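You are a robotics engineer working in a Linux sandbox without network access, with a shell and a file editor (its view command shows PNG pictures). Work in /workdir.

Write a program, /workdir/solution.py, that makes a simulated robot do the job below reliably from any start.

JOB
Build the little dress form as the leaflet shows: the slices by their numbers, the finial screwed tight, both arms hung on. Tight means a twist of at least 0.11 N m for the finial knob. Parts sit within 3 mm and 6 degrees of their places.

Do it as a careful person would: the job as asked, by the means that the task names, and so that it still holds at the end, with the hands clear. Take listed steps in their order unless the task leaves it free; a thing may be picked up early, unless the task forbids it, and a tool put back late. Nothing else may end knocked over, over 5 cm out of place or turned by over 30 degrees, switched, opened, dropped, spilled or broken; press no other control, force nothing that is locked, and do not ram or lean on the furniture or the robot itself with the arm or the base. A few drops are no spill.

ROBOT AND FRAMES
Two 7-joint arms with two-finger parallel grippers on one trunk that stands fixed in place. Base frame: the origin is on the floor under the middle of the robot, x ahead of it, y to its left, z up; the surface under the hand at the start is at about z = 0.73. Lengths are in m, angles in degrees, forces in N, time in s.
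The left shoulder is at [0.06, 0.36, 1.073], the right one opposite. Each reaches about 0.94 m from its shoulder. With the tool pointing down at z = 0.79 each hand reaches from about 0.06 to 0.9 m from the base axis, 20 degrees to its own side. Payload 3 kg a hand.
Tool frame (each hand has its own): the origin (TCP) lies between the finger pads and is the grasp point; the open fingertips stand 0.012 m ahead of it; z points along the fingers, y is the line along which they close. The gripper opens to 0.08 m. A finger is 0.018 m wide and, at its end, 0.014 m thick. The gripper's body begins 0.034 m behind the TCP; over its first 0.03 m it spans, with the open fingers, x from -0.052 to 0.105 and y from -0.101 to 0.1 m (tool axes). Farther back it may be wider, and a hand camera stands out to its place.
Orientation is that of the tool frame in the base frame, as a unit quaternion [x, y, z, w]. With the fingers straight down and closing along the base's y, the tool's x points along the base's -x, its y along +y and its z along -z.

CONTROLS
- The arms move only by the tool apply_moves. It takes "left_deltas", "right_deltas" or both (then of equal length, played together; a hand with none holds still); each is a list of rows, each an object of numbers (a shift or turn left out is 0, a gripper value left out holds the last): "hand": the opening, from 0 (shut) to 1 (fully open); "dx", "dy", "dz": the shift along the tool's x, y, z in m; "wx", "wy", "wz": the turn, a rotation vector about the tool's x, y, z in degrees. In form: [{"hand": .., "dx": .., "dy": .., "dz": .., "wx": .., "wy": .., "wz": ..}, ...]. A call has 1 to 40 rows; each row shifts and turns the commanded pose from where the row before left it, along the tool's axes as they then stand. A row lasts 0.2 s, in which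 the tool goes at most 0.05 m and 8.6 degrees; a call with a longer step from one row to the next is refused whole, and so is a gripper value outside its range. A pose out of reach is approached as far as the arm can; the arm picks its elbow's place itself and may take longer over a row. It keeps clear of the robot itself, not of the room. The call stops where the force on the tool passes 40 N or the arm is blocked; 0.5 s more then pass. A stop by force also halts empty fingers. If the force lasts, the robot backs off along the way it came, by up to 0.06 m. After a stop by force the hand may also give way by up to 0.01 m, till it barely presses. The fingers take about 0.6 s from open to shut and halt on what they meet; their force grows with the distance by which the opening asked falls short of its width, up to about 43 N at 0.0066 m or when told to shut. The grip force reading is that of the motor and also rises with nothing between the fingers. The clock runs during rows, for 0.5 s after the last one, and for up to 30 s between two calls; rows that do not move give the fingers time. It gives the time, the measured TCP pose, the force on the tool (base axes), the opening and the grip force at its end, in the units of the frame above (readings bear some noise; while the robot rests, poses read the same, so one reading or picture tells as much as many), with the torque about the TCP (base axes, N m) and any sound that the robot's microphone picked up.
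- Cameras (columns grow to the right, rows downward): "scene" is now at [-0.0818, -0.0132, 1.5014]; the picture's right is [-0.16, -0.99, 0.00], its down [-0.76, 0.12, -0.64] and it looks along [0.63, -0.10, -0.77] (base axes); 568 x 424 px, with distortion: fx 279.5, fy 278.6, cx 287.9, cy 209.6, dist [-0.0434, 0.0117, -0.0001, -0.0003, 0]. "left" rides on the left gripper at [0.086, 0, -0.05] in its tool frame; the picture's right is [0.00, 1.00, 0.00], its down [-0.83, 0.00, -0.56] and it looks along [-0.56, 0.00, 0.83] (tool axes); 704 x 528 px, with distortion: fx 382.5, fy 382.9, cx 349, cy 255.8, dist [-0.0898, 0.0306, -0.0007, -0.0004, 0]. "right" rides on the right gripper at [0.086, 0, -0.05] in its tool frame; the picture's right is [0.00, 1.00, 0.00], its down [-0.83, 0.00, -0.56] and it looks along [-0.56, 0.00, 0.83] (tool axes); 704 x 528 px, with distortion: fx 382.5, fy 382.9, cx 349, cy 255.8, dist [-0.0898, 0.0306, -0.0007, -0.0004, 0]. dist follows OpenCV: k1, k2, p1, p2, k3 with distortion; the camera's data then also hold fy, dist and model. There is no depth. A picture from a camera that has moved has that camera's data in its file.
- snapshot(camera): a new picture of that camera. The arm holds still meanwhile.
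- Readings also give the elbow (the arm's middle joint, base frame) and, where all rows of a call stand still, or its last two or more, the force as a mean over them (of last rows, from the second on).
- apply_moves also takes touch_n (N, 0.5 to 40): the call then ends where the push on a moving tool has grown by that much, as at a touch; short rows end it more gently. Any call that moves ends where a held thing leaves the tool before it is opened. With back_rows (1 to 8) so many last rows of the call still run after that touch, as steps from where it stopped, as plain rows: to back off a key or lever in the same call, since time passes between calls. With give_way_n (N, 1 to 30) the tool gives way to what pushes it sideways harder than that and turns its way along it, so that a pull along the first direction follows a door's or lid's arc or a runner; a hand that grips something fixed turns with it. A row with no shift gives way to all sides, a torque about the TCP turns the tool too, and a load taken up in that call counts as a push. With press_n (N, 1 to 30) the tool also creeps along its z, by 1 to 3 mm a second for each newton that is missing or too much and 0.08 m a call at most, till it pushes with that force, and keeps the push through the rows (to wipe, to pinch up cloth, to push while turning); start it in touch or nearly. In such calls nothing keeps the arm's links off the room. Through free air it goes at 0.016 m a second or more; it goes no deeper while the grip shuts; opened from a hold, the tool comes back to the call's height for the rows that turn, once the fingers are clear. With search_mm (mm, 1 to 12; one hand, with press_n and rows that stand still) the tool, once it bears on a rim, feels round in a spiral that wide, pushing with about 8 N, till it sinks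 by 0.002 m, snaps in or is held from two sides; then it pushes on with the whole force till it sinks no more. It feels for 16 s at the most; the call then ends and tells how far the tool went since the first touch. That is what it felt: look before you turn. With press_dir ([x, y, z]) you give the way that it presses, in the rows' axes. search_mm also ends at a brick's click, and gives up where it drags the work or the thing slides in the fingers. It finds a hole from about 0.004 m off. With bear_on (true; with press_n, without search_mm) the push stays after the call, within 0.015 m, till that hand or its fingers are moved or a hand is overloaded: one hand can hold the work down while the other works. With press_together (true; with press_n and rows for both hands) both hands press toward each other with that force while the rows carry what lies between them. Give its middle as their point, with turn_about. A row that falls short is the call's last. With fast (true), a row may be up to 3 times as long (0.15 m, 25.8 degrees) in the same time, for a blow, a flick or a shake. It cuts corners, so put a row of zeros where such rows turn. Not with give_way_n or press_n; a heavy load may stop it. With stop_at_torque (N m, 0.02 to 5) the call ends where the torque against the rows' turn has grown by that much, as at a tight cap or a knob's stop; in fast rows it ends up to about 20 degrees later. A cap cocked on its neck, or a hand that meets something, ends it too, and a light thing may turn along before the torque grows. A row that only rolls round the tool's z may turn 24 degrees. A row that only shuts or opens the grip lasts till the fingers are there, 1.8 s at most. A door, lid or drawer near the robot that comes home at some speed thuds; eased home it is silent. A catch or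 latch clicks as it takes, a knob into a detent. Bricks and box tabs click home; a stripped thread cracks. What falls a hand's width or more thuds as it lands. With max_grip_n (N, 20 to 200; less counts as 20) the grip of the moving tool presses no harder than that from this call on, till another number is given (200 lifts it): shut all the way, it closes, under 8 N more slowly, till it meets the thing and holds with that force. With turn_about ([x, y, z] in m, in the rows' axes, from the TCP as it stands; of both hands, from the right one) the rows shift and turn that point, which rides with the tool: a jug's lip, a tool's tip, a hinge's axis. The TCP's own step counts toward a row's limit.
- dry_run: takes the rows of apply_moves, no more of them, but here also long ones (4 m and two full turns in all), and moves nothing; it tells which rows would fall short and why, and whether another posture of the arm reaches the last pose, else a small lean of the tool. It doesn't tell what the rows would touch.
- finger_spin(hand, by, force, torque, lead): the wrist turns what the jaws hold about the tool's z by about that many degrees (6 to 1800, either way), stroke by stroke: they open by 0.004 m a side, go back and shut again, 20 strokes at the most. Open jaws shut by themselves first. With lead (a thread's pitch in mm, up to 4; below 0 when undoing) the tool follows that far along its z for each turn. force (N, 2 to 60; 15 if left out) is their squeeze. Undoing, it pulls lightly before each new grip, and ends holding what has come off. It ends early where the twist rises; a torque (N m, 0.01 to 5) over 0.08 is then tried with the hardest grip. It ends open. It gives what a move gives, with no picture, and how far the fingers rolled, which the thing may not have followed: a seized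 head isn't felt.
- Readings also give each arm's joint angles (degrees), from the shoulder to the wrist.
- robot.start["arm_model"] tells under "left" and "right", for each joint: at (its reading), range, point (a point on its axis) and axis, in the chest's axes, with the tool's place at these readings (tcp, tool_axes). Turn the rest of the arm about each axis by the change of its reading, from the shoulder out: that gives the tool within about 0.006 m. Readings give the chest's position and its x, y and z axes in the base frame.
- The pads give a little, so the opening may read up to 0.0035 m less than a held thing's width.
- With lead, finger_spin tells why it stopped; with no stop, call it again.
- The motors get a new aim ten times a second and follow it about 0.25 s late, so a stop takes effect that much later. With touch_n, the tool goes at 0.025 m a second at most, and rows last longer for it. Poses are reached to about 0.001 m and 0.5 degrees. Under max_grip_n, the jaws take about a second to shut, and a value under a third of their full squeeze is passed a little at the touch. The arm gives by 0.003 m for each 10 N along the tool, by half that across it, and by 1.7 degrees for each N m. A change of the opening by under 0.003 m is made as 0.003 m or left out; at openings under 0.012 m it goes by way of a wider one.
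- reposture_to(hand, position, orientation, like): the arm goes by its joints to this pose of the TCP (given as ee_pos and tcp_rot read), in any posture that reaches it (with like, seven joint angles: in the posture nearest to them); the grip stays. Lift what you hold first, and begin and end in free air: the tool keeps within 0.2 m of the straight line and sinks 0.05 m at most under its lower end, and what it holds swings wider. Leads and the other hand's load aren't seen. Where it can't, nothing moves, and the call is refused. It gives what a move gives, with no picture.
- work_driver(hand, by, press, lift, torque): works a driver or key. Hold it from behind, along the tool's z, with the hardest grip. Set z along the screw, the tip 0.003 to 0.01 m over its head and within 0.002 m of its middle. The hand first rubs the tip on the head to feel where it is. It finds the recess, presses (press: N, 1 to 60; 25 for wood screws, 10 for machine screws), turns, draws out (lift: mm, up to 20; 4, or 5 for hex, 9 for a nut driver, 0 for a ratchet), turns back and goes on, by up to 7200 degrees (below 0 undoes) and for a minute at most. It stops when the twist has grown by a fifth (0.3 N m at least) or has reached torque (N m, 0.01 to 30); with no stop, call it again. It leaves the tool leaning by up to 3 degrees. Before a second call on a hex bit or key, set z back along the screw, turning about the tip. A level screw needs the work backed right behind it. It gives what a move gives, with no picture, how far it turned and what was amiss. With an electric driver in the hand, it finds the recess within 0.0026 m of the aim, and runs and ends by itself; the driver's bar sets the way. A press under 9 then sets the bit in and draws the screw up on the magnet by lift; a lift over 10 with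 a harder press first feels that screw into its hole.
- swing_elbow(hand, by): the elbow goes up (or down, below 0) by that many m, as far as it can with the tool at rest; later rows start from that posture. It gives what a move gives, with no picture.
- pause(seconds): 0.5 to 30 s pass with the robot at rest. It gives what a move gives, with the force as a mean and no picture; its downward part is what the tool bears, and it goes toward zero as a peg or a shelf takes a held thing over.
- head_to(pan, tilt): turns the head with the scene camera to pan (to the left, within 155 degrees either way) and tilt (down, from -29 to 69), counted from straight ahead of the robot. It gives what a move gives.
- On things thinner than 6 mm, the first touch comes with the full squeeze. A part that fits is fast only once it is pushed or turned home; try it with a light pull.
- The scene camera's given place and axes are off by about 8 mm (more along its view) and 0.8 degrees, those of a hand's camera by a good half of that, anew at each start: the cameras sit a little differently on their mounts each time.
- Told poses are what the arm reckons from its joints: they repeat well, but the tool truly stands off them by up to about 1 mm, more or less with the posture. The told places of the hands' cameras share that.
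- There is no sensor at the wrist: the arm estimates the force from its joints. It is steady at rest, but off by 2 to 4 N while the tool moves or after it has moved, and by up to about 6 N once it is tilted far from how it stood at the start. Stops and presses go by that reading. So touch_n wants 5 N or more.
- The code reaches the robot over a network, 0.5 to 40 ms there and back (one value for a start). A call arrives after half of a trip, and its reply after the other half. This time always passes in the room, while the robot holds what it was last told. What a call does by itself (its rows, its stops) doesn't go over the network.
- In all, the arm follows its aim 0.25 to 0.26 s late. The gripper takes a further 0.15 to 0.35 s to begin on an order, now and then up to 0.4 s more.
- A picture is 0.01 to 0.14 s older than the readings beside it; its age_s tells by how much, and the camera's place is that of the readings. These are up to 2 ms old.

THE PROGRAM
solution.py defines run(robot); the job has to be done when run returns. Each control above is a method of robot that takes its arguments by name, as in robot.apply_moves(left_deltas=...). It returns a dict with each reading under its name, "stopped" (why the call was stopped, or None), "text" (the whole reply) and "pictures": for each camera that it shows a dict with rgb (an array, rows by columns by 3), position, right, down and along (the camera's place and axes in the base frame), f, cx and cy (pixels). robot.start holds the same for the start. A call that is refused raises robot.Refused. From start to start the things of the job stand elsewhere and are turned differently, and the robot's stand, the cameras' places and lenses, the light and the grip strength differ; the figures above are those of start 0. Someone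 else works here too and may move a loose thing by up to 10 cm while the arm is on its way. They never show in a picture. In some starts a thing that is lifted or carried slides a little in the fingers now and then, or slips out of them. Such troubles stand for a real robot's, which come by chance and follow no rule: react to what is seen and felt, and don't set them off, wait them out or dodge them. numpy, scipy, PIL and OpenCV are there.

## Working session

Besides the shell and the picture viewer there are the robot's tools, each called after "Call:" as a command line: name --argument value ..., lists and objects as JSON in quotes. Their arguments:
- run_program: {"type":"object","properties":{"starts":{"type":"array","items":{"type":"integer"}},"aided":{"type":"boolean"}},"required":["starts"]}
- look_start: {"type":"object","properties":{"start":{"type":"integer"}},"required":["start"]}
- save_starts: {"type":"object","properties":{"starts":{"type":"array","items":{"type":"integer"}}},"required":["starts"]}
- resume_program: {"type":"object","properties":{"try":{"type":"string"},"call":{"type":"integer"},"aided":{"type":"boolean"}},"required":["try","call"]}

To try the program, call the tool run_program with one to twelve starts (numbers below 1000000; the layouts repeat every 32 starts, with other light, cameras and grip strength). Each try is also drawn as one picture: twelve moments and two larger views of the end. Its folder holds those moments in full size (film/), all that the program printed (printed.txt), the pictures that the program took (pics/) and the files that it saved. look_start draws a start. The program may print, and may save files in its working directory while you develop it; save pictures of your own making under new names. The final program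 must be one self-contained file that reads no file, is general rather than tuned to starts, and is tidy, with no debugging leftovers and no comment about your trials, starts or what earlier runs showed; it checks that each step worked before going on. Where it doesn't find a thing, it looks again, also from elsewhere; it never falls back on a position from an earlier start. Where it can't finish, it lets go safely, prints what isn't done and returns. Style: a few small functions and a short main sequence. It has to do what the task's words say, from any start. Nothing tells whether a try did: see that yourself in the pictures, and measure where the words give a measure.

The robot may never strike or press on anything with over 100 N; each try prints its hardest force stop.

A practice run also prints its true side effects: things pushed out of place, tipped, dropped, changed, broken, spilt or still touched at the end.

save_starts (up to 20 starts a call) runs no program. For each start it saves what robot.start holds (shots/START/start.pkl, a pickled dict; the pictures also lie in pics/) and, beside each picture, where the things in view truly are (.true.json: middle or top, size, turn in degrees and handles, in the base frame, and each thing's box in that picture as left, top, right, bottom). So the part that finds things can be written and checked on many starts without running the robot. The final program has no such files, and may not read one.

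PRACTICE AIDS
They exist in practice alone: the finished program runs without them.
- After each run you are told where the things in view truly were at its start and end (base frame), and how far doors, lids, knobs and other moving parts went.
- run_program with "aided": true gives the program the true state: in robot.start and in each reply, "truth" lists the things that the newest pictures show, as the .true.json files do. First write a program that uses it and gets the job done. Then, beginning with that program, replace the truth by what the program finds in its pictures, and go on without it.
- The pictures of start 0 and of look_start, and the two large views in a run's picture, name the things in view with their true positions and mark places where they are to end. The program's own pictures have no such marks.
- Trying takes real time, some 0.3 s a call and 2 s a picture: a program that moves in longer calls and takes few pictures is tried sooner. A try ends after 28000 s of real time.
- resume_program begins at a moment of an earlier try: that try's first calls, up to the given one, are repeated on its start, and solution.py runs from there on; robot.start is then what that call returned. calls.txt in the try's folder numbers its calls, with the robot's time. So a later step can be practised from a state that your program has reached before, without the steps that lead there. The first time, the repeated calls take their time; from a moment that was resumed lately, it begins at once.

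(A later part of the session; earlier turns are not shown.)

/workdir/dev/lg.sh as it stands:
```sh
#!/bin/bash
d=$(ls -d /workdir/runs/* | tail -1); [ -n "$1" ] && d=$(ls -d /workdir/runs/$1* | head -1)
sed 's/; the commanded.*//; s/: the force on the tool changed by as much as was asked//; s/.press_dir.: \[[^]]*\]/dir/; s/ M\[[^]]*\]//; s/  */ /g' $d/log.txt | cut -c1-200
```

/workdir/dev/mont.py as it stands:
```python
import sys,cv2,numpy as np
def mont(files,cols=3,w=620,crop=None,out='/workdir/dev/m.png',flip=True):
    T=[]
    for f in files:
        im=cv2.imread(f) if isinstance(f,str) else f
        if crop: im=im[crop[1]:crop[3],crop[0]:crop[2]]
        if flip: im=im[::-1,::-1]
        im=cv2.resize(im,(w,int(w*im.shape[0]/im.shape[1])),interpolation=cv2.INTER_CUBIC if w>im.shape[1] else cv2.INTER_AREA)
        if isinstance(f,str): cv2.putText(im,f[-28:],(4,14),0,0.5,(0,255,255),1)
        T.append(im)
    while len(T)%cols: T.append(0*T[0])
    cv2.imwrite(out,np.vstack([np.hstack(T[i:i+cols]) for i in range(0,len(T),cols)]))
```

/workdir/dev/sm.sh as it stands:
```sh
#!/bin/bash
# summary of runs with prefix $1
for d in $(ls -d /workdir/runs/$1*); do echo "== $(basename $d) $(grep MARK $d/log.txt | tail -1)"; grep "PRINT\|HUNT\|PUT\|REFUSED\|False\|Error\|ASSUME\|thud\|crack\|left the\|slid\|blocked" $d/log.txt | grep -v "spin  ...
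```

```bash
cd /workdir/src; cat j_carry.py k_build.py l_main.py
```

```text
# ---------------------------------------------------------------- taking parts up and putting them down

def see_hold(hand, view):
    """Notes how the part sits in the fingers, which squash a soft part; False if it is not seen there."""
    if hand.gap < EMPTY:
        return False
    squashed = hand.pose @ stretch((0, 1, 0), np.clip((hand.gap + MM) / hand.grip.width, 0.7, 1)) @ hand.hold
    steady = judge(hand.load, squashed, [view], (0.5, 0.5, 0.5, 1, 1, 1), 5, squeeze=hand.pose[:3, 1])
    slid = refit(hand.load, squashed, [view], squeeze=hand.pose[:3, 1])
    rating, pose = slid if slid[0] > steady[0] + 0.05 else steady
    if rating >= SEEN:
        hand.hold = inv(hand.pose) @ unstretched(pose, SHAPES[hand.load].middle)
        view.screens.append((SHAPES[hand.load], pose))
    return rating >= SEEN


def check_hold(hand):
    """A picture that shows the part in the fingers."""
    view = hand.look()
    if not see_hold(hand, view):
        raise Trouble("the %s is not in the fingers" % hand.load)
    return view


def straddle(hand, grip, way):
    """Brings the open fingers down the way."""
    hand.fingers(grip.width + PLAY)
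    hand.move(way[0])
    if not hand.move(*way[1:], rest=2, touch_n=8):
        hand.move(*way[1::-1])
        raise Trouble("the fingers met something")


def take(room, name, reach):
    """Grips a part and lifts it; False if it turns out to lie elsewhere."""
    hand, grip = reach.hand, reach.grip
    room.tried[name, hand.side, grip.pose.tobytes()] += 1
    hand.fingers(0.08)
    approach(room, hand, reach.joints)
    if not spot(room, name, [hand.look()], hand.board, 0.06):
        hunt(room, name)
        return False
    reach = lying(room, name).reach(hand, grip)
    if not reach or apart(hand.forward(reach.joints)[2], hand.pose) > 0.04:
        return False
    way = [pose @ grip.pose for pose in way_to(name, reach.pose)]
    straddle(hand, grip, way)
    hand.fingers(0, max_grip_n=200 if name == "stand" else 30)
    hand.load, hand.hold, hand.grip = name, inv(hand.pose) @ reach.pose, grip
    hand.move(*way[1::-1])
    check_hold(hand)
    return True


def release(room, hand, way):
    """Lets go of the part where it is, and draws back along the way."""
    room.places[hand.load], hand.load = hand.pose @ hand.hold, None
    hand.fingers(min(hand.grip.width, hand.gap + 6 * MM) + PLAY)
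    hand.move(*way, step=0.01)
    hand.fingers(0.08)


def put_down(room, reach):
    """Sets the part on the board."""
    hand, name = reach.hand, reach.hand.load
    approach(room, hand, reach.joints)
    see_hold(hand, hand.look())
    way = [pose @ reach.grip.pose for pose in way_to(name, reach.pose)]
    drop = apply(way[-1] @ hand.hold, SHAPES[name].corners)[:, 2].min() - hand.board[2, 3]
    hand.move(way[1], shift(z=-drop - MM) @ way[2], touch_n=6)
    release(room, hand, way[1::-1])
    room.places[name] = settled(SHAPES[name], room.places[name], hand.board)


def move_part(room, name, start, goal):
    if take(room, name, start):
        put_down(room, goal)


def fetch(room, name, goals):
    """Takes a part up with a grip that can bring it to one of the goals; gives the hand."""
    for _ in range(6):
        goal = Site(room, name, goals)
        direct = cheapest(lying(room, name), goal, suits=exact)
        if not direct:
            move_part(room, name, *plan_stopover(room, name, goal))
        elif take(room, name, direct[0]):
            return direct[0].hand
    raise Trouble("the %s could not be taken up" % name)


def set_aside(room, hand):
    """Frees a hand: puts down what it holds, or looks for what it has lost."""
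    name = hand.load
    if hand.gap < EMPTY:
        hand.load = None
        hand.fingers(0.08)
        return hunt(room, name)
    reach = next(filter(None, (site.reach(hand, hand.grip) for site in stopovers(room, name))), None)
    if not reach:
        raise Trouble("there is no place to put the %s down" % name)
    put_down(room, reach)


# ---------------------------------------------------------------- building

CARRIERS = {**dict(zip(list(SEATS)[1:], SEATS)), "finial": "neck", **dict.fromkeys(ARMS, "shoulder")}
RIMS = {"neck": 3 * MM, "disc": 8 * MM, "finial": 1.5 * MM, **dict.fromkeys(ARMS, 11 * MM)}
TWIST = 0.2


def seats(room, name):
    """The poses in which a part can sit on the form."""
    seat = room.places[CARRIERS[name]] @ inv(SEATS[CARRIERS[name]]) @ SEATS[name]
    return [seat @ turn("z", yaw) for yaw in range(0, 360, 90)] if name == "neck" else twins(name, seat)


def sight(room, name, view, yaws=(0,)):
    """Notes just where a part of the form is."""
    spread, others = (2, 2, 1, 0.1, 0.1, 0.1 if name in ROUND else 2), room.things(name, *ARMS)
    rating, pose = best_of(judge(name, room.places[name] @ turn("z", yaw), [view], spread, 12, others) for yaw in yaws)
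    if rating < SEEN:
        raise Trouble("the %s is not seen on the form" % name)
    room.places[name] = placed(turn("z", heading(pose[:3, 0])), pose[:3, 3])


def find_form(room):
    """Looks whether the form has been moved, by its topmost oval part."""
    name = [part for part in room.mounted if part == "stand" or part in SLICES][-1]
    last = room.places[name]
    if look_around(room, name, SEATS[name][2, 3]):
        now = placed(turn("z", heading(room.places[name][:3, 0])), np.r_[room.places[name][:2, 3], last[2, 3]])
        room.places[name] = last
        if apart(now, last) > 5 * MM:
            room.places.update({part: now @ inv(last) @ room.places[part] for part in room.mounted})


def line_up(room, hand):
    """Holds the part just over its seat, looking at both; gives the seat and the tool's way to it."""
    name = hand.load
    reach = Site(room, name, seats(room, name), -MM).reach(hand, hand.grip)
    if not reach:
        raise Trouble("the %s cannot be brought to its seat" % name)
    approach(room, hand, reach.joints)
    sight(room, CARRIERS[name], check_hold(hand))
    seat = min(seats(room, name), key=lambda seat: apart(seat, reach.pose))
    hand.move(*(pose @ inv(hand.hold) for pose in way_to(name, seat)[:2]))
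    check_hold(hand)
    way = [pose @ inv(hand.hold) for pose in way_to(name, seat)]
    hand.move(way[1], rest=2)
    return seat, way


def drop_on(hand, way):
    """Loosens the grip at the tips of the pegs, so that the squashed slice springs back and slides down."""
    hand.move(shift(z=7 * MM) @ way[2], step=2 * MM, rest=2, touch_n=6)
    hand.fingers(hand.grip.width + 2 * MM)
    hand.move(shift(z=-3 * MM) @ way[2], step=2 * MM, touch_n=7)


def push_on(hand, way):
    """Lowers the part, and feels for the way in if it stops on the rim."""
    hand.move(shift(z=-2 * MM) @ way[2], step=2 * MM, touch_n=6)
    if (hand.pose - way[2])[2, 3] > RIMS[hand.load]:
        slanted = {"press_dir": (-hand.pose[2, :3]).tolist()} if angle(hand.pose[:3, 2], -UP) > 4 else {}
        hand.move(rest=4, press_n=10, search_mm=2, **slanted)


def show_underside(room, hand):
    """A picture of the held part's underside, by the other hand's camera."""
    other, point = room.other(hand), np.array([0.35, 0.1 * hand.sign, 1.25])
    pose = shift(*point) @ turn("z", -120 * hand.sign) @ turn("y", -80)
    joints, _ = min((hand.postures([pose @ turn("z", yaw) @ hand.grip.pose]) for yaw in range(0, 360, 30)), key=lambda found: found[1])
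    approach(room, hand, joints[0])
    for distance, yaw in itertools.product((0.18, 0.21, 0.25), (60, 45, 75)):
        joints = outlook(room, other, room.other_arm(other), point, distance, yaw * hand.sign, 10)
        if joints is not None:
            travel(room, other, joints)
            return other.look()
    raise Trouble("the underside of the %s cannot be seen" % hand.load)


def find_socket(room, hand):
    """Notes how the neck's square socket is turned in the fingers."""
    view, ring = show_underside(room, hand), lathe(*[(radius, 0) for radius in (6.5, 7.2, 7.9, 8.6)], count=72) * MM
    squashed = hand.pose @ stretch((0, 1, 0), (hand.gap + MM) / hand.grip.width) @ hand.hold
    pose = fit(SHAPES["neck"], squashed, [view], (3, 3, 3, 1, 1, 1), 10, squeeze=hand.pose[:3, 1])[0]
    brightness = view.sample(view.project(apply(pose, ring))).sum(1)
    squareness = brightness @ np.exp(4j * np.arctan2(ring[:, 1], ring[:, 0])) / brightness.sum()
    if abs(squareness) < 0.1:
        raise Trouble("the neck's socket is not seen")
    yaw = turn("z", np.angle(squareness, deg=True) / 4)
    hand.hold, hand.grip = hand.hold @ yaw, hand.grip._replace(pose=inv(yaw) @ hand.grip.pose)


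def is_seated(room, name, seat, hand):
    """Sees whether a part sits at its seat: from above, and in doubt from the side, as an arm needs it."""
    views, middle = [], apply(seat, SHAPES[name].middle)
    outward = heading(middle - hand.shoulder)
    broadside = outward + wrap(heading(seat[:3, 1]) - outward, 180)
    for yaw in (None, broadside, outward)[name in ARMS:]:
        views += [hand.look()] if yaw is None else look_from(room, hand, middle, 0.2, yaw, 40)
        rating, pose = refit(name, seat, views, screens=room.things(name)) if views else (0, None)
        if rating >= SEEN:
            skew = max(angle(pose[:3, axis], seat[:3, axis]) for axis in ((2,) if name in ROUND else (0, 2)))
            if norm(pose[:3, 3] - seat[:3, 3]) < 2 * MM and skew < 5:
                room.places[name] = seat
                return True
            room.places[name] = pose
    return False


def mount(room, name):
    """Fetches a part and fits it to the form."""
    if name not in room.places:
        hunt(room, name)
    hand = fetch(room, name, seats(room, name))
    if name == "neck":
        find_socket(room, hand)
    seat, way = line_up(room, hand)
    (drop_on if name in SLICES else push_on)(hand, way)
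    release(room, hand, way[1::-1])
    if not is_seated(room, name, seat, hand):
        raise Trouble("the %s did not go into its place" % name)
    room.mounted.append(name)


def come_over(room, name, **options):
    """Brings an open hand over a round part of the form."""
    reaches = cheapest(lying(room, name), **options)
    if not reaches:
        raise Trouble("the %s is out of reach" % name)
    reaches[0].hand.fingers(0.08)
    approach(room, reaches[0].hand, reaches[0].joints)
    return reaches[0]


def tighten(room):
    """Screws the finial down till the twist is reached."""
    hand, grip, pose, _, _ = come_over(room, "finial", suits=lambda grip: grip.cost == 0)
    sight(room, "neck", hand.look())
    seat = placed(pose, seats(room, "finial")[0][:3, 3] - THREAD * UP)
    way = [shift(z=2 * MM) @ step @ grip.pose for step in way_to("finial", seat)]
    straddle(hand, grip, way)
    for _ in range(6):
        tight = hand.spin(by=1800, lead=1, torque=TWIST)
        hand.move(placed(hand.pose, way[0 if tight else 2][:3, 3]))
        if tight:
            break
    if not (tight and is_seated(room, "finial", seat, hand)):
        raise Trouble("the finial did not go down tight")


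def straighten(room):
    """Screwing winds the slices up within the play of their pegs; turns them back by the neck, a little too far at first."""
    for _ in range(4):
        hand, grip, pose, _, _ = come_over(room, "neck")
        sight(room, "shoulder", hand.look(), range(-20, 21, 5))
        twist = wrap(heading(room.places["stand"][:3, 0]) - heading(room.places["shoulder"][:3, 0]))
        if abs(twist) < 2.5:
            return
        pose = placed(pose, seats(room, "neck")[0][:3, 3])
        straddle(hand, grip, [step @ grip.pose for step in way_to("neck", pose)])
        hand.fingers(0, max_grip_n=20)
        yaws = np.sign(twist) * np.r_[0:abs(twist) + 15:3, abs(twist) + np.r_[15:-1:-3, 3]]
        hand.move(*(pose @ turn("z", yaw) @ grip.pose for yaw in yaws))
        room.places["shoulder"] = room.places["shoulder"] @ turn("z", twist)
        hand.fingers(grip.width + PLAY)
        hand.move(shift(z=HOVER) @ hand.pose, step=0.01)
    raise Trouble("the slices stay twisted")


# ---------------------------------------------------------------- the job

def place_stand(room):
    """Has a close look at the stand, and moves it if the arms could not be hung on where it is."""
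    for _ in range(4):
        top = apply(room.places["stand"], SEATS["hem"][:3, 3])
        hand = min(room.hands, key=lambda hand: norm(top - hand.shoulder))
        if not spot(room, "stand", look_from(room, hand, top, 0.17, heading(top - hand.shoulder), 55), hand.board, 0.15):
            hunt(room, "stand")
        elif serves(room, room.places["stand"]):
            room.mounted.append("stand")
            return
        else:
            move_part(room, "stand", *plan_stand(room))
    raise Trouble("the stand could not be brought within reach")


def make_room(room):
    """Moves the parts away that the growing form would leave no grip on."""
    for name in list(SEATS)[1:]:
        for _ in range(3):
            future = built_up_to(room, name, room.places["stand"])
            if not cheapest(lying(future, name)):
                move_part(room, name, *plan_stopover(room, name, Site(future, name, seats(future, name))))


def free_hands(room):
    for hand in room.hands:
        if hand.load:
            set_aside(room, hand)
        hand.fingers(0.08)


def persist(room, step):
    """Does a step; after trouble, frees the hands, looks at the form and starts the step afresh."""
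    for attempt in range(ATTEMPTS):
        try:
            if attempt:
                free_hands(room)
            if attempt and room.mounted:
                find_form(room)
            return step(room)
        except (Trouble, room.robot.Refused) as trouble:
            print("Trouble:", trouble)
    raise Trouble("no attempt worked")


def stand_clear(room):
    free_hands(room)
    for hand in room.hands:
        park(room, hand)


def mounting(*names):
    return {"mounting the " + name: functools.partial(mount, name=name) for name in names}


ATTEMPTS = 6
STEPS = {"finding the parts": survey, "placing the stand": place_stand, "making room around the stand": make_room,
         **mounting(*SLICES, "neck", "disc", "finial"), "tightening the finial": tighten,
         "straightening the slices": straighten, **mounting(*ARMS), "straightening the form": straighten}


def run(robot):
    room, undone = Room(robot), list(STEPS)
    with contextlib.suppress(Trouble):
        while undone:
            persist(room, STEPS[undone[0]])
            undone.pop(0)
    with contextlib.suppress(Trouble):
        persist(room, stand_clear)
    print("Not done: " + ", ".join(undone) if undone else "The dress form is built.")
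```

```bash
cd /workdir/dev; cat z_dev.py e_full.py core.py ed.py; ls ../runs | tail -12
```

```text
# ================================================================ dev wrapper
import pickle, os, time, sys, json, traceback
np.set_printoptions(suppress=True, precision=2, linewidth=220)
T0 = time.time(); LOG = open("log.txt", "w"); NOW = dict(n=0, truth={}, room=None, t=0)
def log(*a): print("[%d]" % NOW["n"], *a, file=LOG, flush=True)
def six(a, b, m=np.zeros(3)): a, b = unstretched(a, m), unstretched(b, m); return np.r_[(apply(a, m) - apply(b, m)) * 1e3, np.degrees(unscrew(a @ inv(b))[3:])].round(2)
KEY = {'neck': 'form neck', 'disc': 'neck disc', 'stand': 'dress form stand', 'first arm': 'form arm', 'second arm': 'form arm', 'leaflet': 'dress form leaflet'}
def tdiff(name, pose):
    c = [t for t in NOW["truth"].get("last", []) if t["name"].startswith(KEY.get(name, name))]
    if not c or pose is None: return ""
    m = apply(pose, SHAPES[name].middle); t = min(c, key=lambda t: norm(m - t["centre"]))
    return "T %s yaw %.1f tilt %.1f/%s" % (((m - t["centre"]) * 1e3).round(1), wrap(heading(pose[:3, 0]) - t["yaw"]), angle(pose[:3, 2], UP), t["tilt"])
class Proxy:
    def __init__(s, r): s.r, s.start, s.Refused = r, r.start, r.Refused
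    def __getattr__(s, k):
        def f(**kw):
            NOW["n"] += 1
            try: r = getattr(s.r, k)(**kw)
            except s.r.Refused as e: NOW["n"] -= 1; log("REFUSED", k, str(e)[:300]); raise
            if k == "snapshot": NOW["truth"]["last"] = r.get("truth") or []; NOW["pic"] = r["pictures"][kw["camera"]]
            NOW["t"] = r.get("time", NOW["t"])
            x = [l[:260] for l in r["text"].split("\n") if l and not l.startswith(("right_", "left_", "chest", "head", "time", "stops so", "left joints", "right joints"))]
            if x and k != "snapshot": log("  ", k, " | ".join(x))
            return r
        return f
def wrapf(name, after=None, before=None, cls=None):
    f = getattr(cls, name) if cls else globals()[name]
    def g(*a, **k):
        if before: before(*a, **k)
        r = f(*a, **k)
        if after: after(r, *a, **k)
        return r
    setattr(cls, name, g) if cls else globals().__setitem__(name, g)
def F(h): return "F%s M%s gap %.1f/%.0f" % (np.array(h.reply[h.side + "_ft_force"]), np.array(h.reply[h.side + "_wrist_torque"]), h.gap * 1e3, h.reply[h.side + "_grip_force"])
wrapf("move", lambda r, h, *g, **k: log("  move", h.side[0], {a: b for a, b in k.items() if a not in ("step", "rest")}, "err", six(h.pose, g[-1] if g else h.aim), F(h)), cls=Hand)
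wrapf("fingers", lambda r, h, gap, **k: log("  fingers %.0f" % (gap * 1e3), k, F(h)) if gap < .079 else None, cls=Hand)
wrapf("travel", lambda r, room, h, q: log("  travel", h.side[0], q.round(), "dq %.1f" % abs(h.joints - q).max(), "t %.0f" % NOW["t"]))
def state(room): return dict(n=NOW["n"], places=dict(room.places), board=room.board, floor=room.floor, extra={k: v for k, v in room.__dict__.items() if k not in ("places", "board", "floor", "hands", "robot")},
    hands=[{k: v for k, v in h.__dict__.items() if k not in ("robot", "reply")} for h in room.hands])
def save_view(v, h):
    os.makedirs("v", exist_ok=True); p = dict(NOW["pic"]); p["rgb"] = cv2.imencode(".png", p["rgb"])[1]
    pickle.dump(dict(pic=p, pose=v.pose, cast=v.cast, side=h.side, tool=h.pose, gap=h.gap, state=plain(state(NOW["room"])), truth=NOW["truth"]["last"]), open("v/%d.pkl" % NOW["n"], "wb"))
def plain(s):
    for h in s["hands"]: h["grip"] = h["grip"] and tuple(h["grip"])
    return s
wrapf("look", lambda v, h: save_view(v, h), cls=Hand)
DEPTH = [0]
def _s(*a, **k): DEPTH[0] += 1
def _e(r, kind, *a, **k): DEPTH[0] -= 1; log("  search", kind, "%.2f" % r[0], tdiff(kind, r[1]))
wrapf("search", _e, _s)
wrapf("judge", lambda r, kind, pose, *a, **k: DEPTH[0] or log("  judge", kind, "%.2f" % r[0], six(r[1], pose, SHAPES[kind].middle), tdiff(kind, r[1])))
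def gd(r): return "%s w%.0f tilt %.0f cost %.2f" % (r.hand.side, r.grip.width * 1e3, np.degrees(np.arcsin((r.pose @ r.grip.pose)[2, 0])), r.cost + r.grip.cost)
wrapf("take", None, lambda room, name, r: log("TAKE", name, gd(r)))
wrapf("put_down", None, lambda room, r: log("PUT", r.pose[:3, 3], gd(r)))
wrapf("hunt", None, lambda room, name: log("HUNT", name))
wrapf("spin", lambda r, h, **k: log("  spin", r, repr(h.stopped), F(h)), cls=Hand)
wrapf("push_on", lambda r, h, way: log("HEIGHT", ((h.pose - way[2])[:3, 3] * 1e3).round(1)))
wrapf("drop_on", lambda r, h, way: log("HEIGHT", ((h.pose - way[2])[:3, 3] * 1e3).round(1)))
wrapf("is_seated", lambda r, room, name, *a: log("SEATED", name, r))
wrapf("see_hold", lambda r, h, *v: log("  hold", (unscrew(h.hold @ h.grip.pose) * [1e3, 1e3, 1e3, 57.3, 57.3, 57.3]).round(2)))
def mark(tag):
    log("MARK", tag, "real %.0f" % (time.time() - T0)); pickle.dump(plain(state(NOW["room"])), open("state_%d.pkl" % NOW["n"], "wb"))
def restore(room, path):
    s = pickle.load(open(path, "rb")); room.places, room.board, room.floor = s["places"], s["board"], s["floor"]; room.__dict__.update(s["extra"])
    for h, d in zip(room.hands, s["hands"]): h.__dict__.update(d); h.grip = h.grip and Grip(*h.grip)
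    NOW["n"] = s.get("n", 42)
def start(robot, path=None):
    robot = Proxy(robot); room = NOW["room"] = Room(robot)
    if path: restore(room, path)
    return robot, room
_assume = Hand.assume
def _a(h, q):
    q0 = h.joints
    try: _assume(h, q)
    except Exception:
        log("ASSUME FAIL from", q0, "want", q.round(1), "got", h.joints, "stopped", h.stopped, six(h.pose, h.forward(q)[2])); raise
Hand.assume = _a

def guarded(f):
    def g(robot):
        try: f(robot)
        except Exception:
            log(traceback.format_exc()); print("EXC", repr(sys.exc_info()[1])[:200], "call", NOW["n"])
    return g
wrapf("refit", lambda r, kind, pose, *a, **k: (DEPTH.__setitem__(0, DEPTH[0] - 1), log("  refit", kind, "%.2f" % r[0], "s %.3f" % np.linalg.det(r[1]), six(r[1], pose, SHAPES[kind].middle), tdiff(kind, r[1]))), _s)

_init = Room.__init__
def _i(s, robot): _init(s, robot); NOW["room"] = s
Room.__init__ = _i
def _p(room, step): log("STEP", [k for k, v in STEPS.items() if v is step], "t %.0f" % NOW["t"])
wrapf("persist", lambda r, room, step: mark("done"), _p)
_print = print
def print(*a, **k):
    if "file" not in k: log("PRINT", *a)
    if "file" in k or not str(a[0]).startswith("Trouble"): _print(*a, **k)
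_run = run
@guarded
def run(robot): _run(Proxy(robot))
import glob,os,pickle,time,sys
_files=[f for f in sorted(glob.glob('/workdir/src/[a-y]_*.py'))]
exec(compile(''.join(open(f).read() for f in _files),'all','exec'))
from mont import mont
np.set_printoptions(suppress=True,precision=2,linewidth=200)
def overlay(v,items,size=None,zoom=None,screens=(),out=600):
    """items: list of (shape,pose[,color])"""
    pts=[v.project(apply(it[1],v.outline(it[0],it[1],screens)[0])) for it in items]
    allp=np.concatenate(pts) if sum(map(len,pts)) else np.array([[0,0],[700,520.]])
    c=(allp.min(0)+allp.max(0))/2; s=size or np.ptp(allp,axis=0).max()*1.15+16; k=out/s
    A=np.array([[k,0,out/2-k*c[0]],[0,k,out/2-k*c[1]]])
    im=cv2.warpAffine(np.ascontiguousarray(v.rgb[...,::-1]).clip(0,255).astype(np.uint8),A,(out,out),flags=cv2.INTER_CUBIC)
    for it,p in zip(items,pts):
        for q in p: cv2.circle(im,tuple(int(round(x*8)) for x in A@np.r_[q,1]),8,it[2] if len(it)>2 else (255,255,0),-1,cv2.LINE_AA,3)
    return im
def tpose(t,name=None):
    sh=SHAPES[name]
    return shift(*t['centre'])@turn('z',t['yaw'])@shift(*-sh.middle)
def diff(a,b,shape=None):
    m=np.zeros(3) if shape is None else shape.middle
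    return np.r_[(apply(a,m)-apply(b,m))*1e3,np.degrees(unscrew(a@inv(b))[3:])]
def tcp(l,h):
    T=shift(*l[h+'_ee_pos']); T[:3,:3]=Rotation.from_quat(l[h+'_tcp_rot']).as_matrix(); return T
def hand_view(h,pic,l,corr=np.eye(4)):
    T=placed(told_pose(pic)@inv(MOUNT),np.array(l[h+'_ee_pos'])); g=l[h+'_finger_gap']/2
    return View(pic,T@MOUNT@corr,None,[(FINGER,T@turn('z',a)@shift(y=g)) for a in (0,180)])
KEY={'neck':'form neck','disc':'neck disc','stand':'dress form stand','arm':'form arm','board':'green work','leaflet':'dress form leaflet'}
def tr(truth,n): return [t for t in truth if t['name'].startswith(KEY.get(n,n))]
STARTS=[1,4,5,8,9,11,15,16,20,25,26,28]
def old_survey(s):
    out,truth=pickle.load(open(f'/workdir/runs/007_start{s}/survey.pkl','rb')); C=pickle.load(open('/workdir/dev/cal.pkl','rb'))[s]
    V=[hand_view(*o,C[o[0]+'c']) for o in out[1:]]; sv=View(out[0][1],told_pose(out[0][1])); B=C['leftB']
    sv.pose=B@inv(fit(SHAPES['board'],find_board([sv]),[sv],(20,20,10,1,1,2))[0])@sv.pose
    for W in (V[:5],V[5:],[sv]):
        c=colour_cast(W,B)
        for v in W: v.cast=c
    return sv,V,B,truth
def loadv(run,n):
    d=pickle.load(open(sorted(glob.glob(f'/workdir/runs/{run}*/v/{n}.pkl'),key=len)[0],'rb')); p=d['pic']; p['rgb']=cv2.imdecode(p['rgb'],1)
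    d['v']=View(p,d['pose'],d['cast'],[(FINGER,d['tool']@turn('z',a)@shift(y=d['gap']/2)) for a in (0,180)])
    d['hand']=d['state']['hands'][d['side']=='right']; d['places']=d['state']['places']
    return d
def mkhand(side):
    h=Hand.__new__(Hand); Arm.__init__(h,1 if side=='left' else -1); h.side=side; h.gap=.08; h.load=None; h.joints=h.rest; return h
def mkroom():
    R=Room.__new__(Room); R.hands=[mkhand('left'),mkhand('right')]; R.places,R.mounted,R.tried={},[],Counter(); return R
def load_room(run,n):
    f=sorted(glob.glob(f'/workdir/runs/{run}*/state_{n}.pkl'),key=len); s=pickle.load(open(f[0],'rb')) if f else loadv(run,n)['state']; room=mkroom()
    room.places,room.board,room.floor=s['places'],s['board'],s['floor']; room.__dict__.update(s['extra'])
    for h,d in zip(room.hands,s['hands']): h.__dict__.update(d); h.grip=h.grip and Grip(*h.grip)
    return room
def calls(run): return sorted(int(f[:-4]) for f in os.listdir(sorted(glob.glob(f'/workdir/runs/{run}*/v'),key=len)[0]))
def load_survey(run):
    C=calls(run); H=next(h for h in (loadv(run,n)['state']['hands'] for n in C[8:]) if h[1]['cast'] is not None); V=[]; T={}
    for n in C:
        d=loadv(run,n)
        if d['state']['hands'][1]['cast'] is not None and d['state']['floor']<.8: break
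        h=H[d['side']=='right']; v=d['v']; v.pose=d['tool']@h['mount']; v.cast=h['cast']; V.append(v); T.update({t['name']:t for t in d['truth']})
    return V,d['state']['board'],list(T.values())
def sub(p,a,b):
    p='/workdir/'+p; s=open(p).read(); assert s.count(a)==1,(p,a,s.count(a)); open(p,'w').write(s.replace(a,b))
def between(p,a,b,new):
    p='/workdir/'+p; s=open(p).read(); i=s.index(a); j=s.index(b,i+1) if b else len(s); open(p,'w').write(s[:i]+new+s[j:])
021_start0
022_start0
023_start0
024_start0
025_start0
026_start0
027_start1
027_start16
027_start4
027_start8
028_start4
029_start4
```

```bash
cd /workdir/dev; cat e6.py; ./lg.sh 029 | tail -30; ./sm.sh 027 200
```

```text
@guarded
def run(robot):
    robot, room = start(robot); L, R = room.hands; h = L
    def go(q, tag):
        q = np.array(q, float); q0 = h.joints
        tilts = [angle((h.forward(x)[2] @ hold)[:3, 2], UP) for x in np.linspace(q0, q, 5)]
        try: h.assume(q); print("ok ", tag, q.round(), np.round(tilts)); return True
        except robot.Refused as e: print("REF", tag, q.round(), np.round(tilts))
    hold = inv(h.forward(np.array([20, 62, 1, 65, -4, 33, -174.]))[2])
    a, b = h.joints, np.array([21, 41, 3, 97, 20, 53, 50.]); up = np.array([0, 20, 0, 0, 0, 0, 0])
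    if go(b - up, "high"): go(a, "back")
    if go(np.r_[a[:6], 50], "roll only"): go(a, "back")
    if go(np.r_[a[:6], -64], "half roll"): go(a, "back")
    if go(np.r_[b[:6] - up[:6], -174], "no roll, high"): go(a, "back")
    for q in np.linspace(a, b, 5)[1:]: go(q, "quarter")
[0] REFUSED reposture_to it found no way there; nothing moved
[0] ASSUME FAIL from [ 17.8 47.3 3.6 64.6 -7. 33.2 -172.6] want [21. 21. 3. 97. 20. 53. 50.] got [ 17.8 47.3 3.6 64.6 -7. 33.2 -172.6] stopped None [197.39 17.18 -6.25 -33.51 15.07 117.38]
[0] REFUSED reposture_to it found no way there; nothing moved
[0] ASSUME FAIL from [ 17.8 47.3 3.6 64.6 -7. 33.2 -172.6] want [17.8 47.3 3.6 64.6 -7. 33.2 50. ] got [ 17.8 47.3 3.6 64.6 -7. 33.2 -172.6] stopped None [ -0.17 -0.64 -0.4 -75.49 23.66 112.38]
== 027_start1 [338] MARK done real 571
[119] PRINT Trouble: the hip is not seen on the form
[120] PUT [ 0.33 -0.01  0.74] right w52 tilt 35 cost 2.03
[145]    apply_moves stopped in row 5 (right hand): the held thing left the tool; the commanded pose is now the measured one
[147] PRINT Trouble: the belly is not in the fingers
[149] HUNT belly
[262]    reposture_to stopped (left hand): the held thing left the tool; the commanded pose is now the measured one
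[262] ASSUME FAIL from [  14.4   22.2   -1.   132.     0.8   26.1 -143.9] want [ 47.9  19.2   0.   95.4  -0.   65.4 -15.5] got [  23.4   21.4   -0.2  121.7    0.4   37.3 -108. ] stopped stopped (left 
[262] PRINT Trouble: the left arm did not get to its posture
[263] HUNT rib
[355] REFUSED reposture_to it found no way there; nothing moved
[355] PRINT Trouble: it found no way there; nothing moved
[356] PUT [0.32 0.   0.74] right w12 tilt -0 cost 0.03
[358] REFUSED reposture_to it found no way there; nothing moved
[358] PRINT Trouble: it found no way there; nothing moved
[359] PUT [0.32 0.   0.74] right w12 tilt -0 cost 0.03
[360] REFUSED reposture_to it found no way there; nothing moved
[360] PRINT Trouble: it found no way there; nothing moved
[361] PUT [0.32 0.   0.74] right w12 tilt -0 cost 0.03
[362] REFUSED reposture_to it found no way there; nothing moved
[362] PRINT Trouble: it found no way there; nothing moved
[363] PUT [0.32 0.   0.74] right w12 tilt -0 cost 0.03
[364] REFUSED reposture_to it found no way there; nothing moved
[364] PRINT Trouble: it found no way there; nothing moved
[365] PUT [0.32 0.   0.74] right w12 tilt -0 cost 0.03
[366] REFUSED reposture_to it found no way there; nothing moved
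[366] PRINT Trouble: it found no way there; nothing moved
[367] PUT [0.32 0.   0.74] right w12 tilt -0 cost 0.03
[368] REFUSED reposture_to it found no way there; nothing moved
[368] PRINT Trouble: it found no way there; nothing moved
[369] PUT [0.32 0.   0.74] right w12 tilt -0 cost 0.03
[370] REFUSED reposture_to it found no way there; nothing moved
[370] PRINT Trouble: it found no way there; nothing moved
[371] PUT [0.32 0.   0.74] right w12 tilt -0 cost 0.03
[372] REFUSED reposture_to it found no way there; nothing moved
[372] PRINT Trouble: it found no way there; nothing moved
[373] PUT [0.32 0.   0.74] right w12 tilt -0 cost 0.03
[374] REFUSED reposture_to it found no way there; nothing moved
[374] PRINT Trouble: it found no way there; nothing moved
[375] PUT [0.32 0.   0.74] right w12 tilt -0 cost 0.03
[376] REFUSED reposture_to it found no way there; nothing moved
[376] PRINT Trouble: it found no way there; nothing moved
[377] PUT [0.32 0.   0.74] right w12 tilt -0 cost 0.03
[378] REFUSED reposture_to it found no way there; nothing moved
[378] PRINT Trouble: it found no way there; nothing moved
[378] PRINT Not done: mounting the shoulder, mounting the neck, mounting the disc, mounting the finial, tightening the finial, straightening the slices, mounting the first arm, mounting the second arm
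-2.9 -2.4 -1.8 -0.8 -2.1 -2.9 -2.3 
== 027_start16 [406] MARK done real 722
[171]    reposture_to heard: thud | stopped (left hand): the held thing left the tool; the commanded pose is now the measured one
[171] ASSUME FAIL from [ 64.4  64.6   2.1  53.8  -2.3  61.4 -22.9] want [ 43.4  23.7  -0.   91.7   0.   64.6 102.8] got [59.6 54.   0.4 63.5 -0.8 62.1 10.1] stopped stopped (left hand): the held thing
[171] PRINT Trouble: the left arm did not get to its posture
[171] PUT [ 0.43 -0.26  0.74] left w38 tilt -0 cost 0.01
[236]    reposture_to heard: thud | stopped (left hand): the held thing left the tool; the commanded pose is now the measured one
[236] ASSUME FAIL from [  7.   22.    0.  132.6   0.   25.1  -6.2] want [ 43.4  19.4   0.   95.1   0.   65.5 -77.9] got [ 25.4  20.6   0.6 112.7   1.1  46.3 -44.9] stopped stopped (left hand): the hel
[236] PRINT Trouble: the left arm did not get to its posture
[236] PUT [0.46 0.24 0.74] left w38 tilt -0 cost 0.32
[260] HUNT rib
[357] PRINT Trouble: no grip is found for the neck
[367] PRINT Trouble: no grip is found for the neck
[376] PRINT Trouble: no grip is found for the neck
[385] PRINT Trouble: no grip is found for the neck
[394] PRINT Trouble: no grip is found for the neck
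[403] PRINT Trouble: no grip is found for the neck
[406] PRINT Not done: mounting the neck, mounting the disc, mounting the finial, tightening the finial, straightening the slices, mounting the first arm, mounting the second arm, straightening the for
-0.4 -1.6 -2.3 -1.9 -2.4 -1.9 -1.7 -1.3 
== 027_start4 [135] MARK done real 234
[149] PUT [0.61 0.06 0.74] left w11 tilt 20 cost 2.91
[151] REFUSED reposture_to it found no way there; nothing moved
[151] PRINT Trouble: it found no way there; nothing moved
[151] PUT [0.61 0.06 0.74] left w11 tilt 20 cost 2.91
[152] REFUSED reposture_to it found no way there; nothing moved
[152] PRINT Trouble: it found no way there; nothing moved
[152] PUT [0.61 0.06 0.74] left w11 tilt 20 cost 2.91
[153] REFUSED reposture_to it found no way there; nothing moved
[153] PRINT Trouble: it found no way there; nothing moved
[153] PUT [0.61 0.06 0.74] left w11 tilt 20 cost 2.91
[154] REFUSED reposture_to it found no way there; nothing moved
[154] PRINT Trouble: it found no way there; nothing moved
[154] PUT [0.61 0.06 0.74] left w11 tilt 20 cost 2.91
[155] REFUSED reposture_to it found no way there; nothing moved
[155] PRINT Trouble: it found no way there; nothing moved
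[155] PUT [0.61 0.06 0.74] left w11 tilt 20 cost 2.91
[156] REFUSED reposture_to it found no way there; nothing moved
[156] PRINT Trouble: it found no way there; nothing moved
[156] PUT [0.61 0.06 0.74] left w11 tilt 20 cost 2.91
[157] REFUSED reposture_to it found no way there; nothing moved
[157] PRINT Trouble: it found no way there; nothing moved
[157] PUT [0.61 0.06 0.74] left w11 tilt 20 cost 2.91
[158] REFUSED reposture_to it found no way there; nothing moved
[158] PRINT Trouble: it found no way there; nothing moved
[158] PUT [0.61 0.06 0.74] left w11 tilt 20 cost 2.91
[159] REFUSED reposture_to it found no way there; nothing moved
[159] PRINT Trouble: it found no way there; nothing moved
[159] PUT [0.61 0.06 0.74] left w11 tilt 20 cost 2.91
[160] REFUSED reposture_to it found no way there; nothing moved
[160] PRINT Trouble: it found no way there; nothing moved
[160] PUT [0.61 0.06 0.74] left w11 tilt 20 cost 2.91
[161] REFUSED reposture_to it found no way there; nothing moved
[161] PRINT Trouble: it found no way there; nothing moved
[161] PUT [0.61 0.06 0.74] left w11 tilt 20 cost 2.91
[162] REFUSED reposture_to it found no way there; nothing moved
[162] PRINT Trouble: it found no way there; nothing moved
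[162] PRINT Not done: mounting the waist, mounting the midriff, mounting the rib, mounting the bust, mounting the shoulder, mounting the neck, mounting the disc, mounting the finial, tightening the fi
-2.5  -3.2 
== 027_start8 [705] MARK done real 914
[37] HUNT shoulder
[114] PRINT Trouble: the shoulder is not found
[154] HUNT shoulder
[232] PRINT Trouble: the shoulder is not found
[272] HUNT shoulder
[350] PRINT Trouble: the shoulder is not found
[389] HUNT shoulder
[467] PRINT Trouble: the shoulder is not found
[506] HUNT shoulder
[583] PRINT Trouble: the shoulder is not found
[623] HUNT shoulder
[701] PRINT Trouble: the shoulder is not found
[705] PRINT Not done: finding the parts, placing the stand, making room around the stand, mounting the hem, mounting the hip, mounting the belly, mounting the waist, mounting the midriff, mounting the
```

```bash
cd /workdir; cat runs/028_start4/printed.txt; cat runs/029_start4/printed.txt; cat runs/027_start1/log.txt | sed -n '/^\[35[0-6]\]/p' | cut -c1-220; cat runs/027_start4/log.txt | sed -n '/^\[14[0-9]\]/p;/^\[15[01]\]/p' | cut -c1-220 | head -40
```

```text
ok  [  4.4  -12.2    0.27 108.47  -1.4   72.   -60.33] 1
ok  [  12.2    17.4     0.63   86.73   -2.7    52.5  -117.17] 4
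ok  [  20.   47.    1.   65.   -4.   33. -174.] 1
ok  [21. 41.  3. 97. 20. 53. 50.] 1
ok  [  8.71 -15.38   1.5  113.57  10.    72.31  23.21] 0
ok  [ -3.58 -41.75   0.   130.13   0.    91.62  -3.58] 0
ok  [  0.53 -31.   -13.82 136.23 -34.47  63.3    0.38] 1
ok  [  4.35 -20.   -27.55 142.15 -68.65  35.2    4.25] 1
ok  [   8.18   -9.    -41.27  148.07 -102.82    7.1     8.12] 1
ok  [  12.    2.  -55.  154. -137.  -21.   12.] 10
ok  [ 17.   0. -37. 146. -91.   4.   9.] 5
REF high [21. 21.  3. 97. 20. 53. 50.] [15. 28. 40. 38. 20.]
REF roll only [18. 47.  4. 65. -7. 33. 50.] [15. 29. 46. 55. 51.]
ok  half roll [ 18.  47.   4.  65.  -7.  33. -64.] [15. 20. 28. 38. 46.]
ok  back [  18.   47.    4.   65.   -7.   33. -173.] [45. 37. 28. 20. 15.]
ok  no roll, high [  21.   21.    3.   97.   20.   53. -174.] [15. 10. 10. 16. 24.]
ok  back [  18.   47.    4.   65.   -7.   33. -173.] [24. 17. 11. 10. 15.]
ok  quarter [  19.   46.    3.   73.   -0.   38. -117.] [15. 14. 17. 21. 25.]
ok  quarter [ 19.  44.   3.  81.   6.  43. -61.] [25. 28. 31. 33. 33.]
ok  quarter [20. 43.  3. 89. 13. 48. -6.] [33. 32. 30. 28. 24.]
ok  quarter [21. 41.  3. 97. 20. 53. 50.] [24. 19. 13.  7.  0.]
[350]   fingers 0 {'max_grip_n': 30} F[ 0.4 -0.8  0.8] M[-0.16  0.03  0.04] gap 9.9/21
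[351]   move r {} err [-0.62 -0.83  0.24 -0.11 -0.    0.03] F[ 0.2  0.3 -0.7] M[-0.02  0.06 -0.09] gap 9.9/20
[353]   judge shoulder 0.31 [-0.51  0.35  0.12  0.16 -0.84 -0.01] T [-0.9 -0.4 -0.3] yaw -0.3 tilt 0.9/1
[353]   refit shoulder 0.31 s 0.875 [-0.64  0.26  0.25 -0.07 -2.1  -0.16] T [-1.  -0.5 -0.1] yaw -0.1 tilt 0.8/1
[353]   hold [-0.69  0.59  0.52  0.64 -0.5   0.2 ]
[355] REFUSED reposture_to it found no way there; nothing moved
[355] PRINT Trouble: it found no way there; nothing moved
[356] PUT [0.32 0.   0.74] right w12 tilt -0 cost 0.03
[140]   travel l [  22.   63.   -2.   64.   -0.   33. -176.] dq 3.3 t 208
[142]   judge waist 0.75 [-0.84 -0.19  0.57 -0.25 -0.06  0.34] T [ 0.1  0.5 -0.8] yaw 0.1 tilt 0.5/0
[142]   judge waist 0.21 [-1.28 -0.3  -0.27 -0.73  2.01 -0.16] T [-0.4  0.4 -1.6] yaw 179.6 tilt 1.7/0
[143]   fingers 25 {} F[0.4 0.6 0.7] M[-0.09 -0.05 -0.05] gap 25.2/0
[144]   move l {} err [ 0.05 -0.03  0.2   0.09 -0.01  0.04] F[-1.1  1.1  0.1] M[ 0.01 -0.19 -0.04] gap 25.2/0
[145]   move l {'touch_n': 8} err [ 0.05 -0.03  0.6   0.09 -0.01  0.04] F[-0.8  0.2  1.3] M[-0.03 -0.02  0.21] gap 25.2/0
[146]   fingers 0 {'max_grip_n': 30} F[-0.4  0.6  1.7] M[-0.03 -0.02  0.19] gap 8.8/33
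[147]   move l {} err [-0.25  0.07 -0.3   0.09 -0.01  0.04] F[-0.6 -0.8 -0.5] M[ 0.1  -0.14  0.09] gap 8.8/33
[149]   judge waist 0.74 [ 0.02 -0.39  0.32  0.11  0.07  0.37] T [ 0.1  1.2 -0.5] yaw 2.0 tilt 0.5/0
[149]   refit waist 0.73 s 0.911 [ 0.13 -0.39  0.57  0.02  0.07  0.31] T [ 0.3  1.2 -0.3] yaw 2.1 tilt 0.5/0
[149]   hold [-0.07 -0.63  0.34  0.12 -0.08 -0.31]
[149] PUT [0.61 0.06 0.74] left w11 tilt 20 cost 2.91
[151] REFUSED reposture_to it found no way there; nothing moved
[151] PRINT Trouble: it found no way there; nothing moved
[151] PUT [0.61 0.06 0.74] left w11 tilt 20 cost 2.91
```

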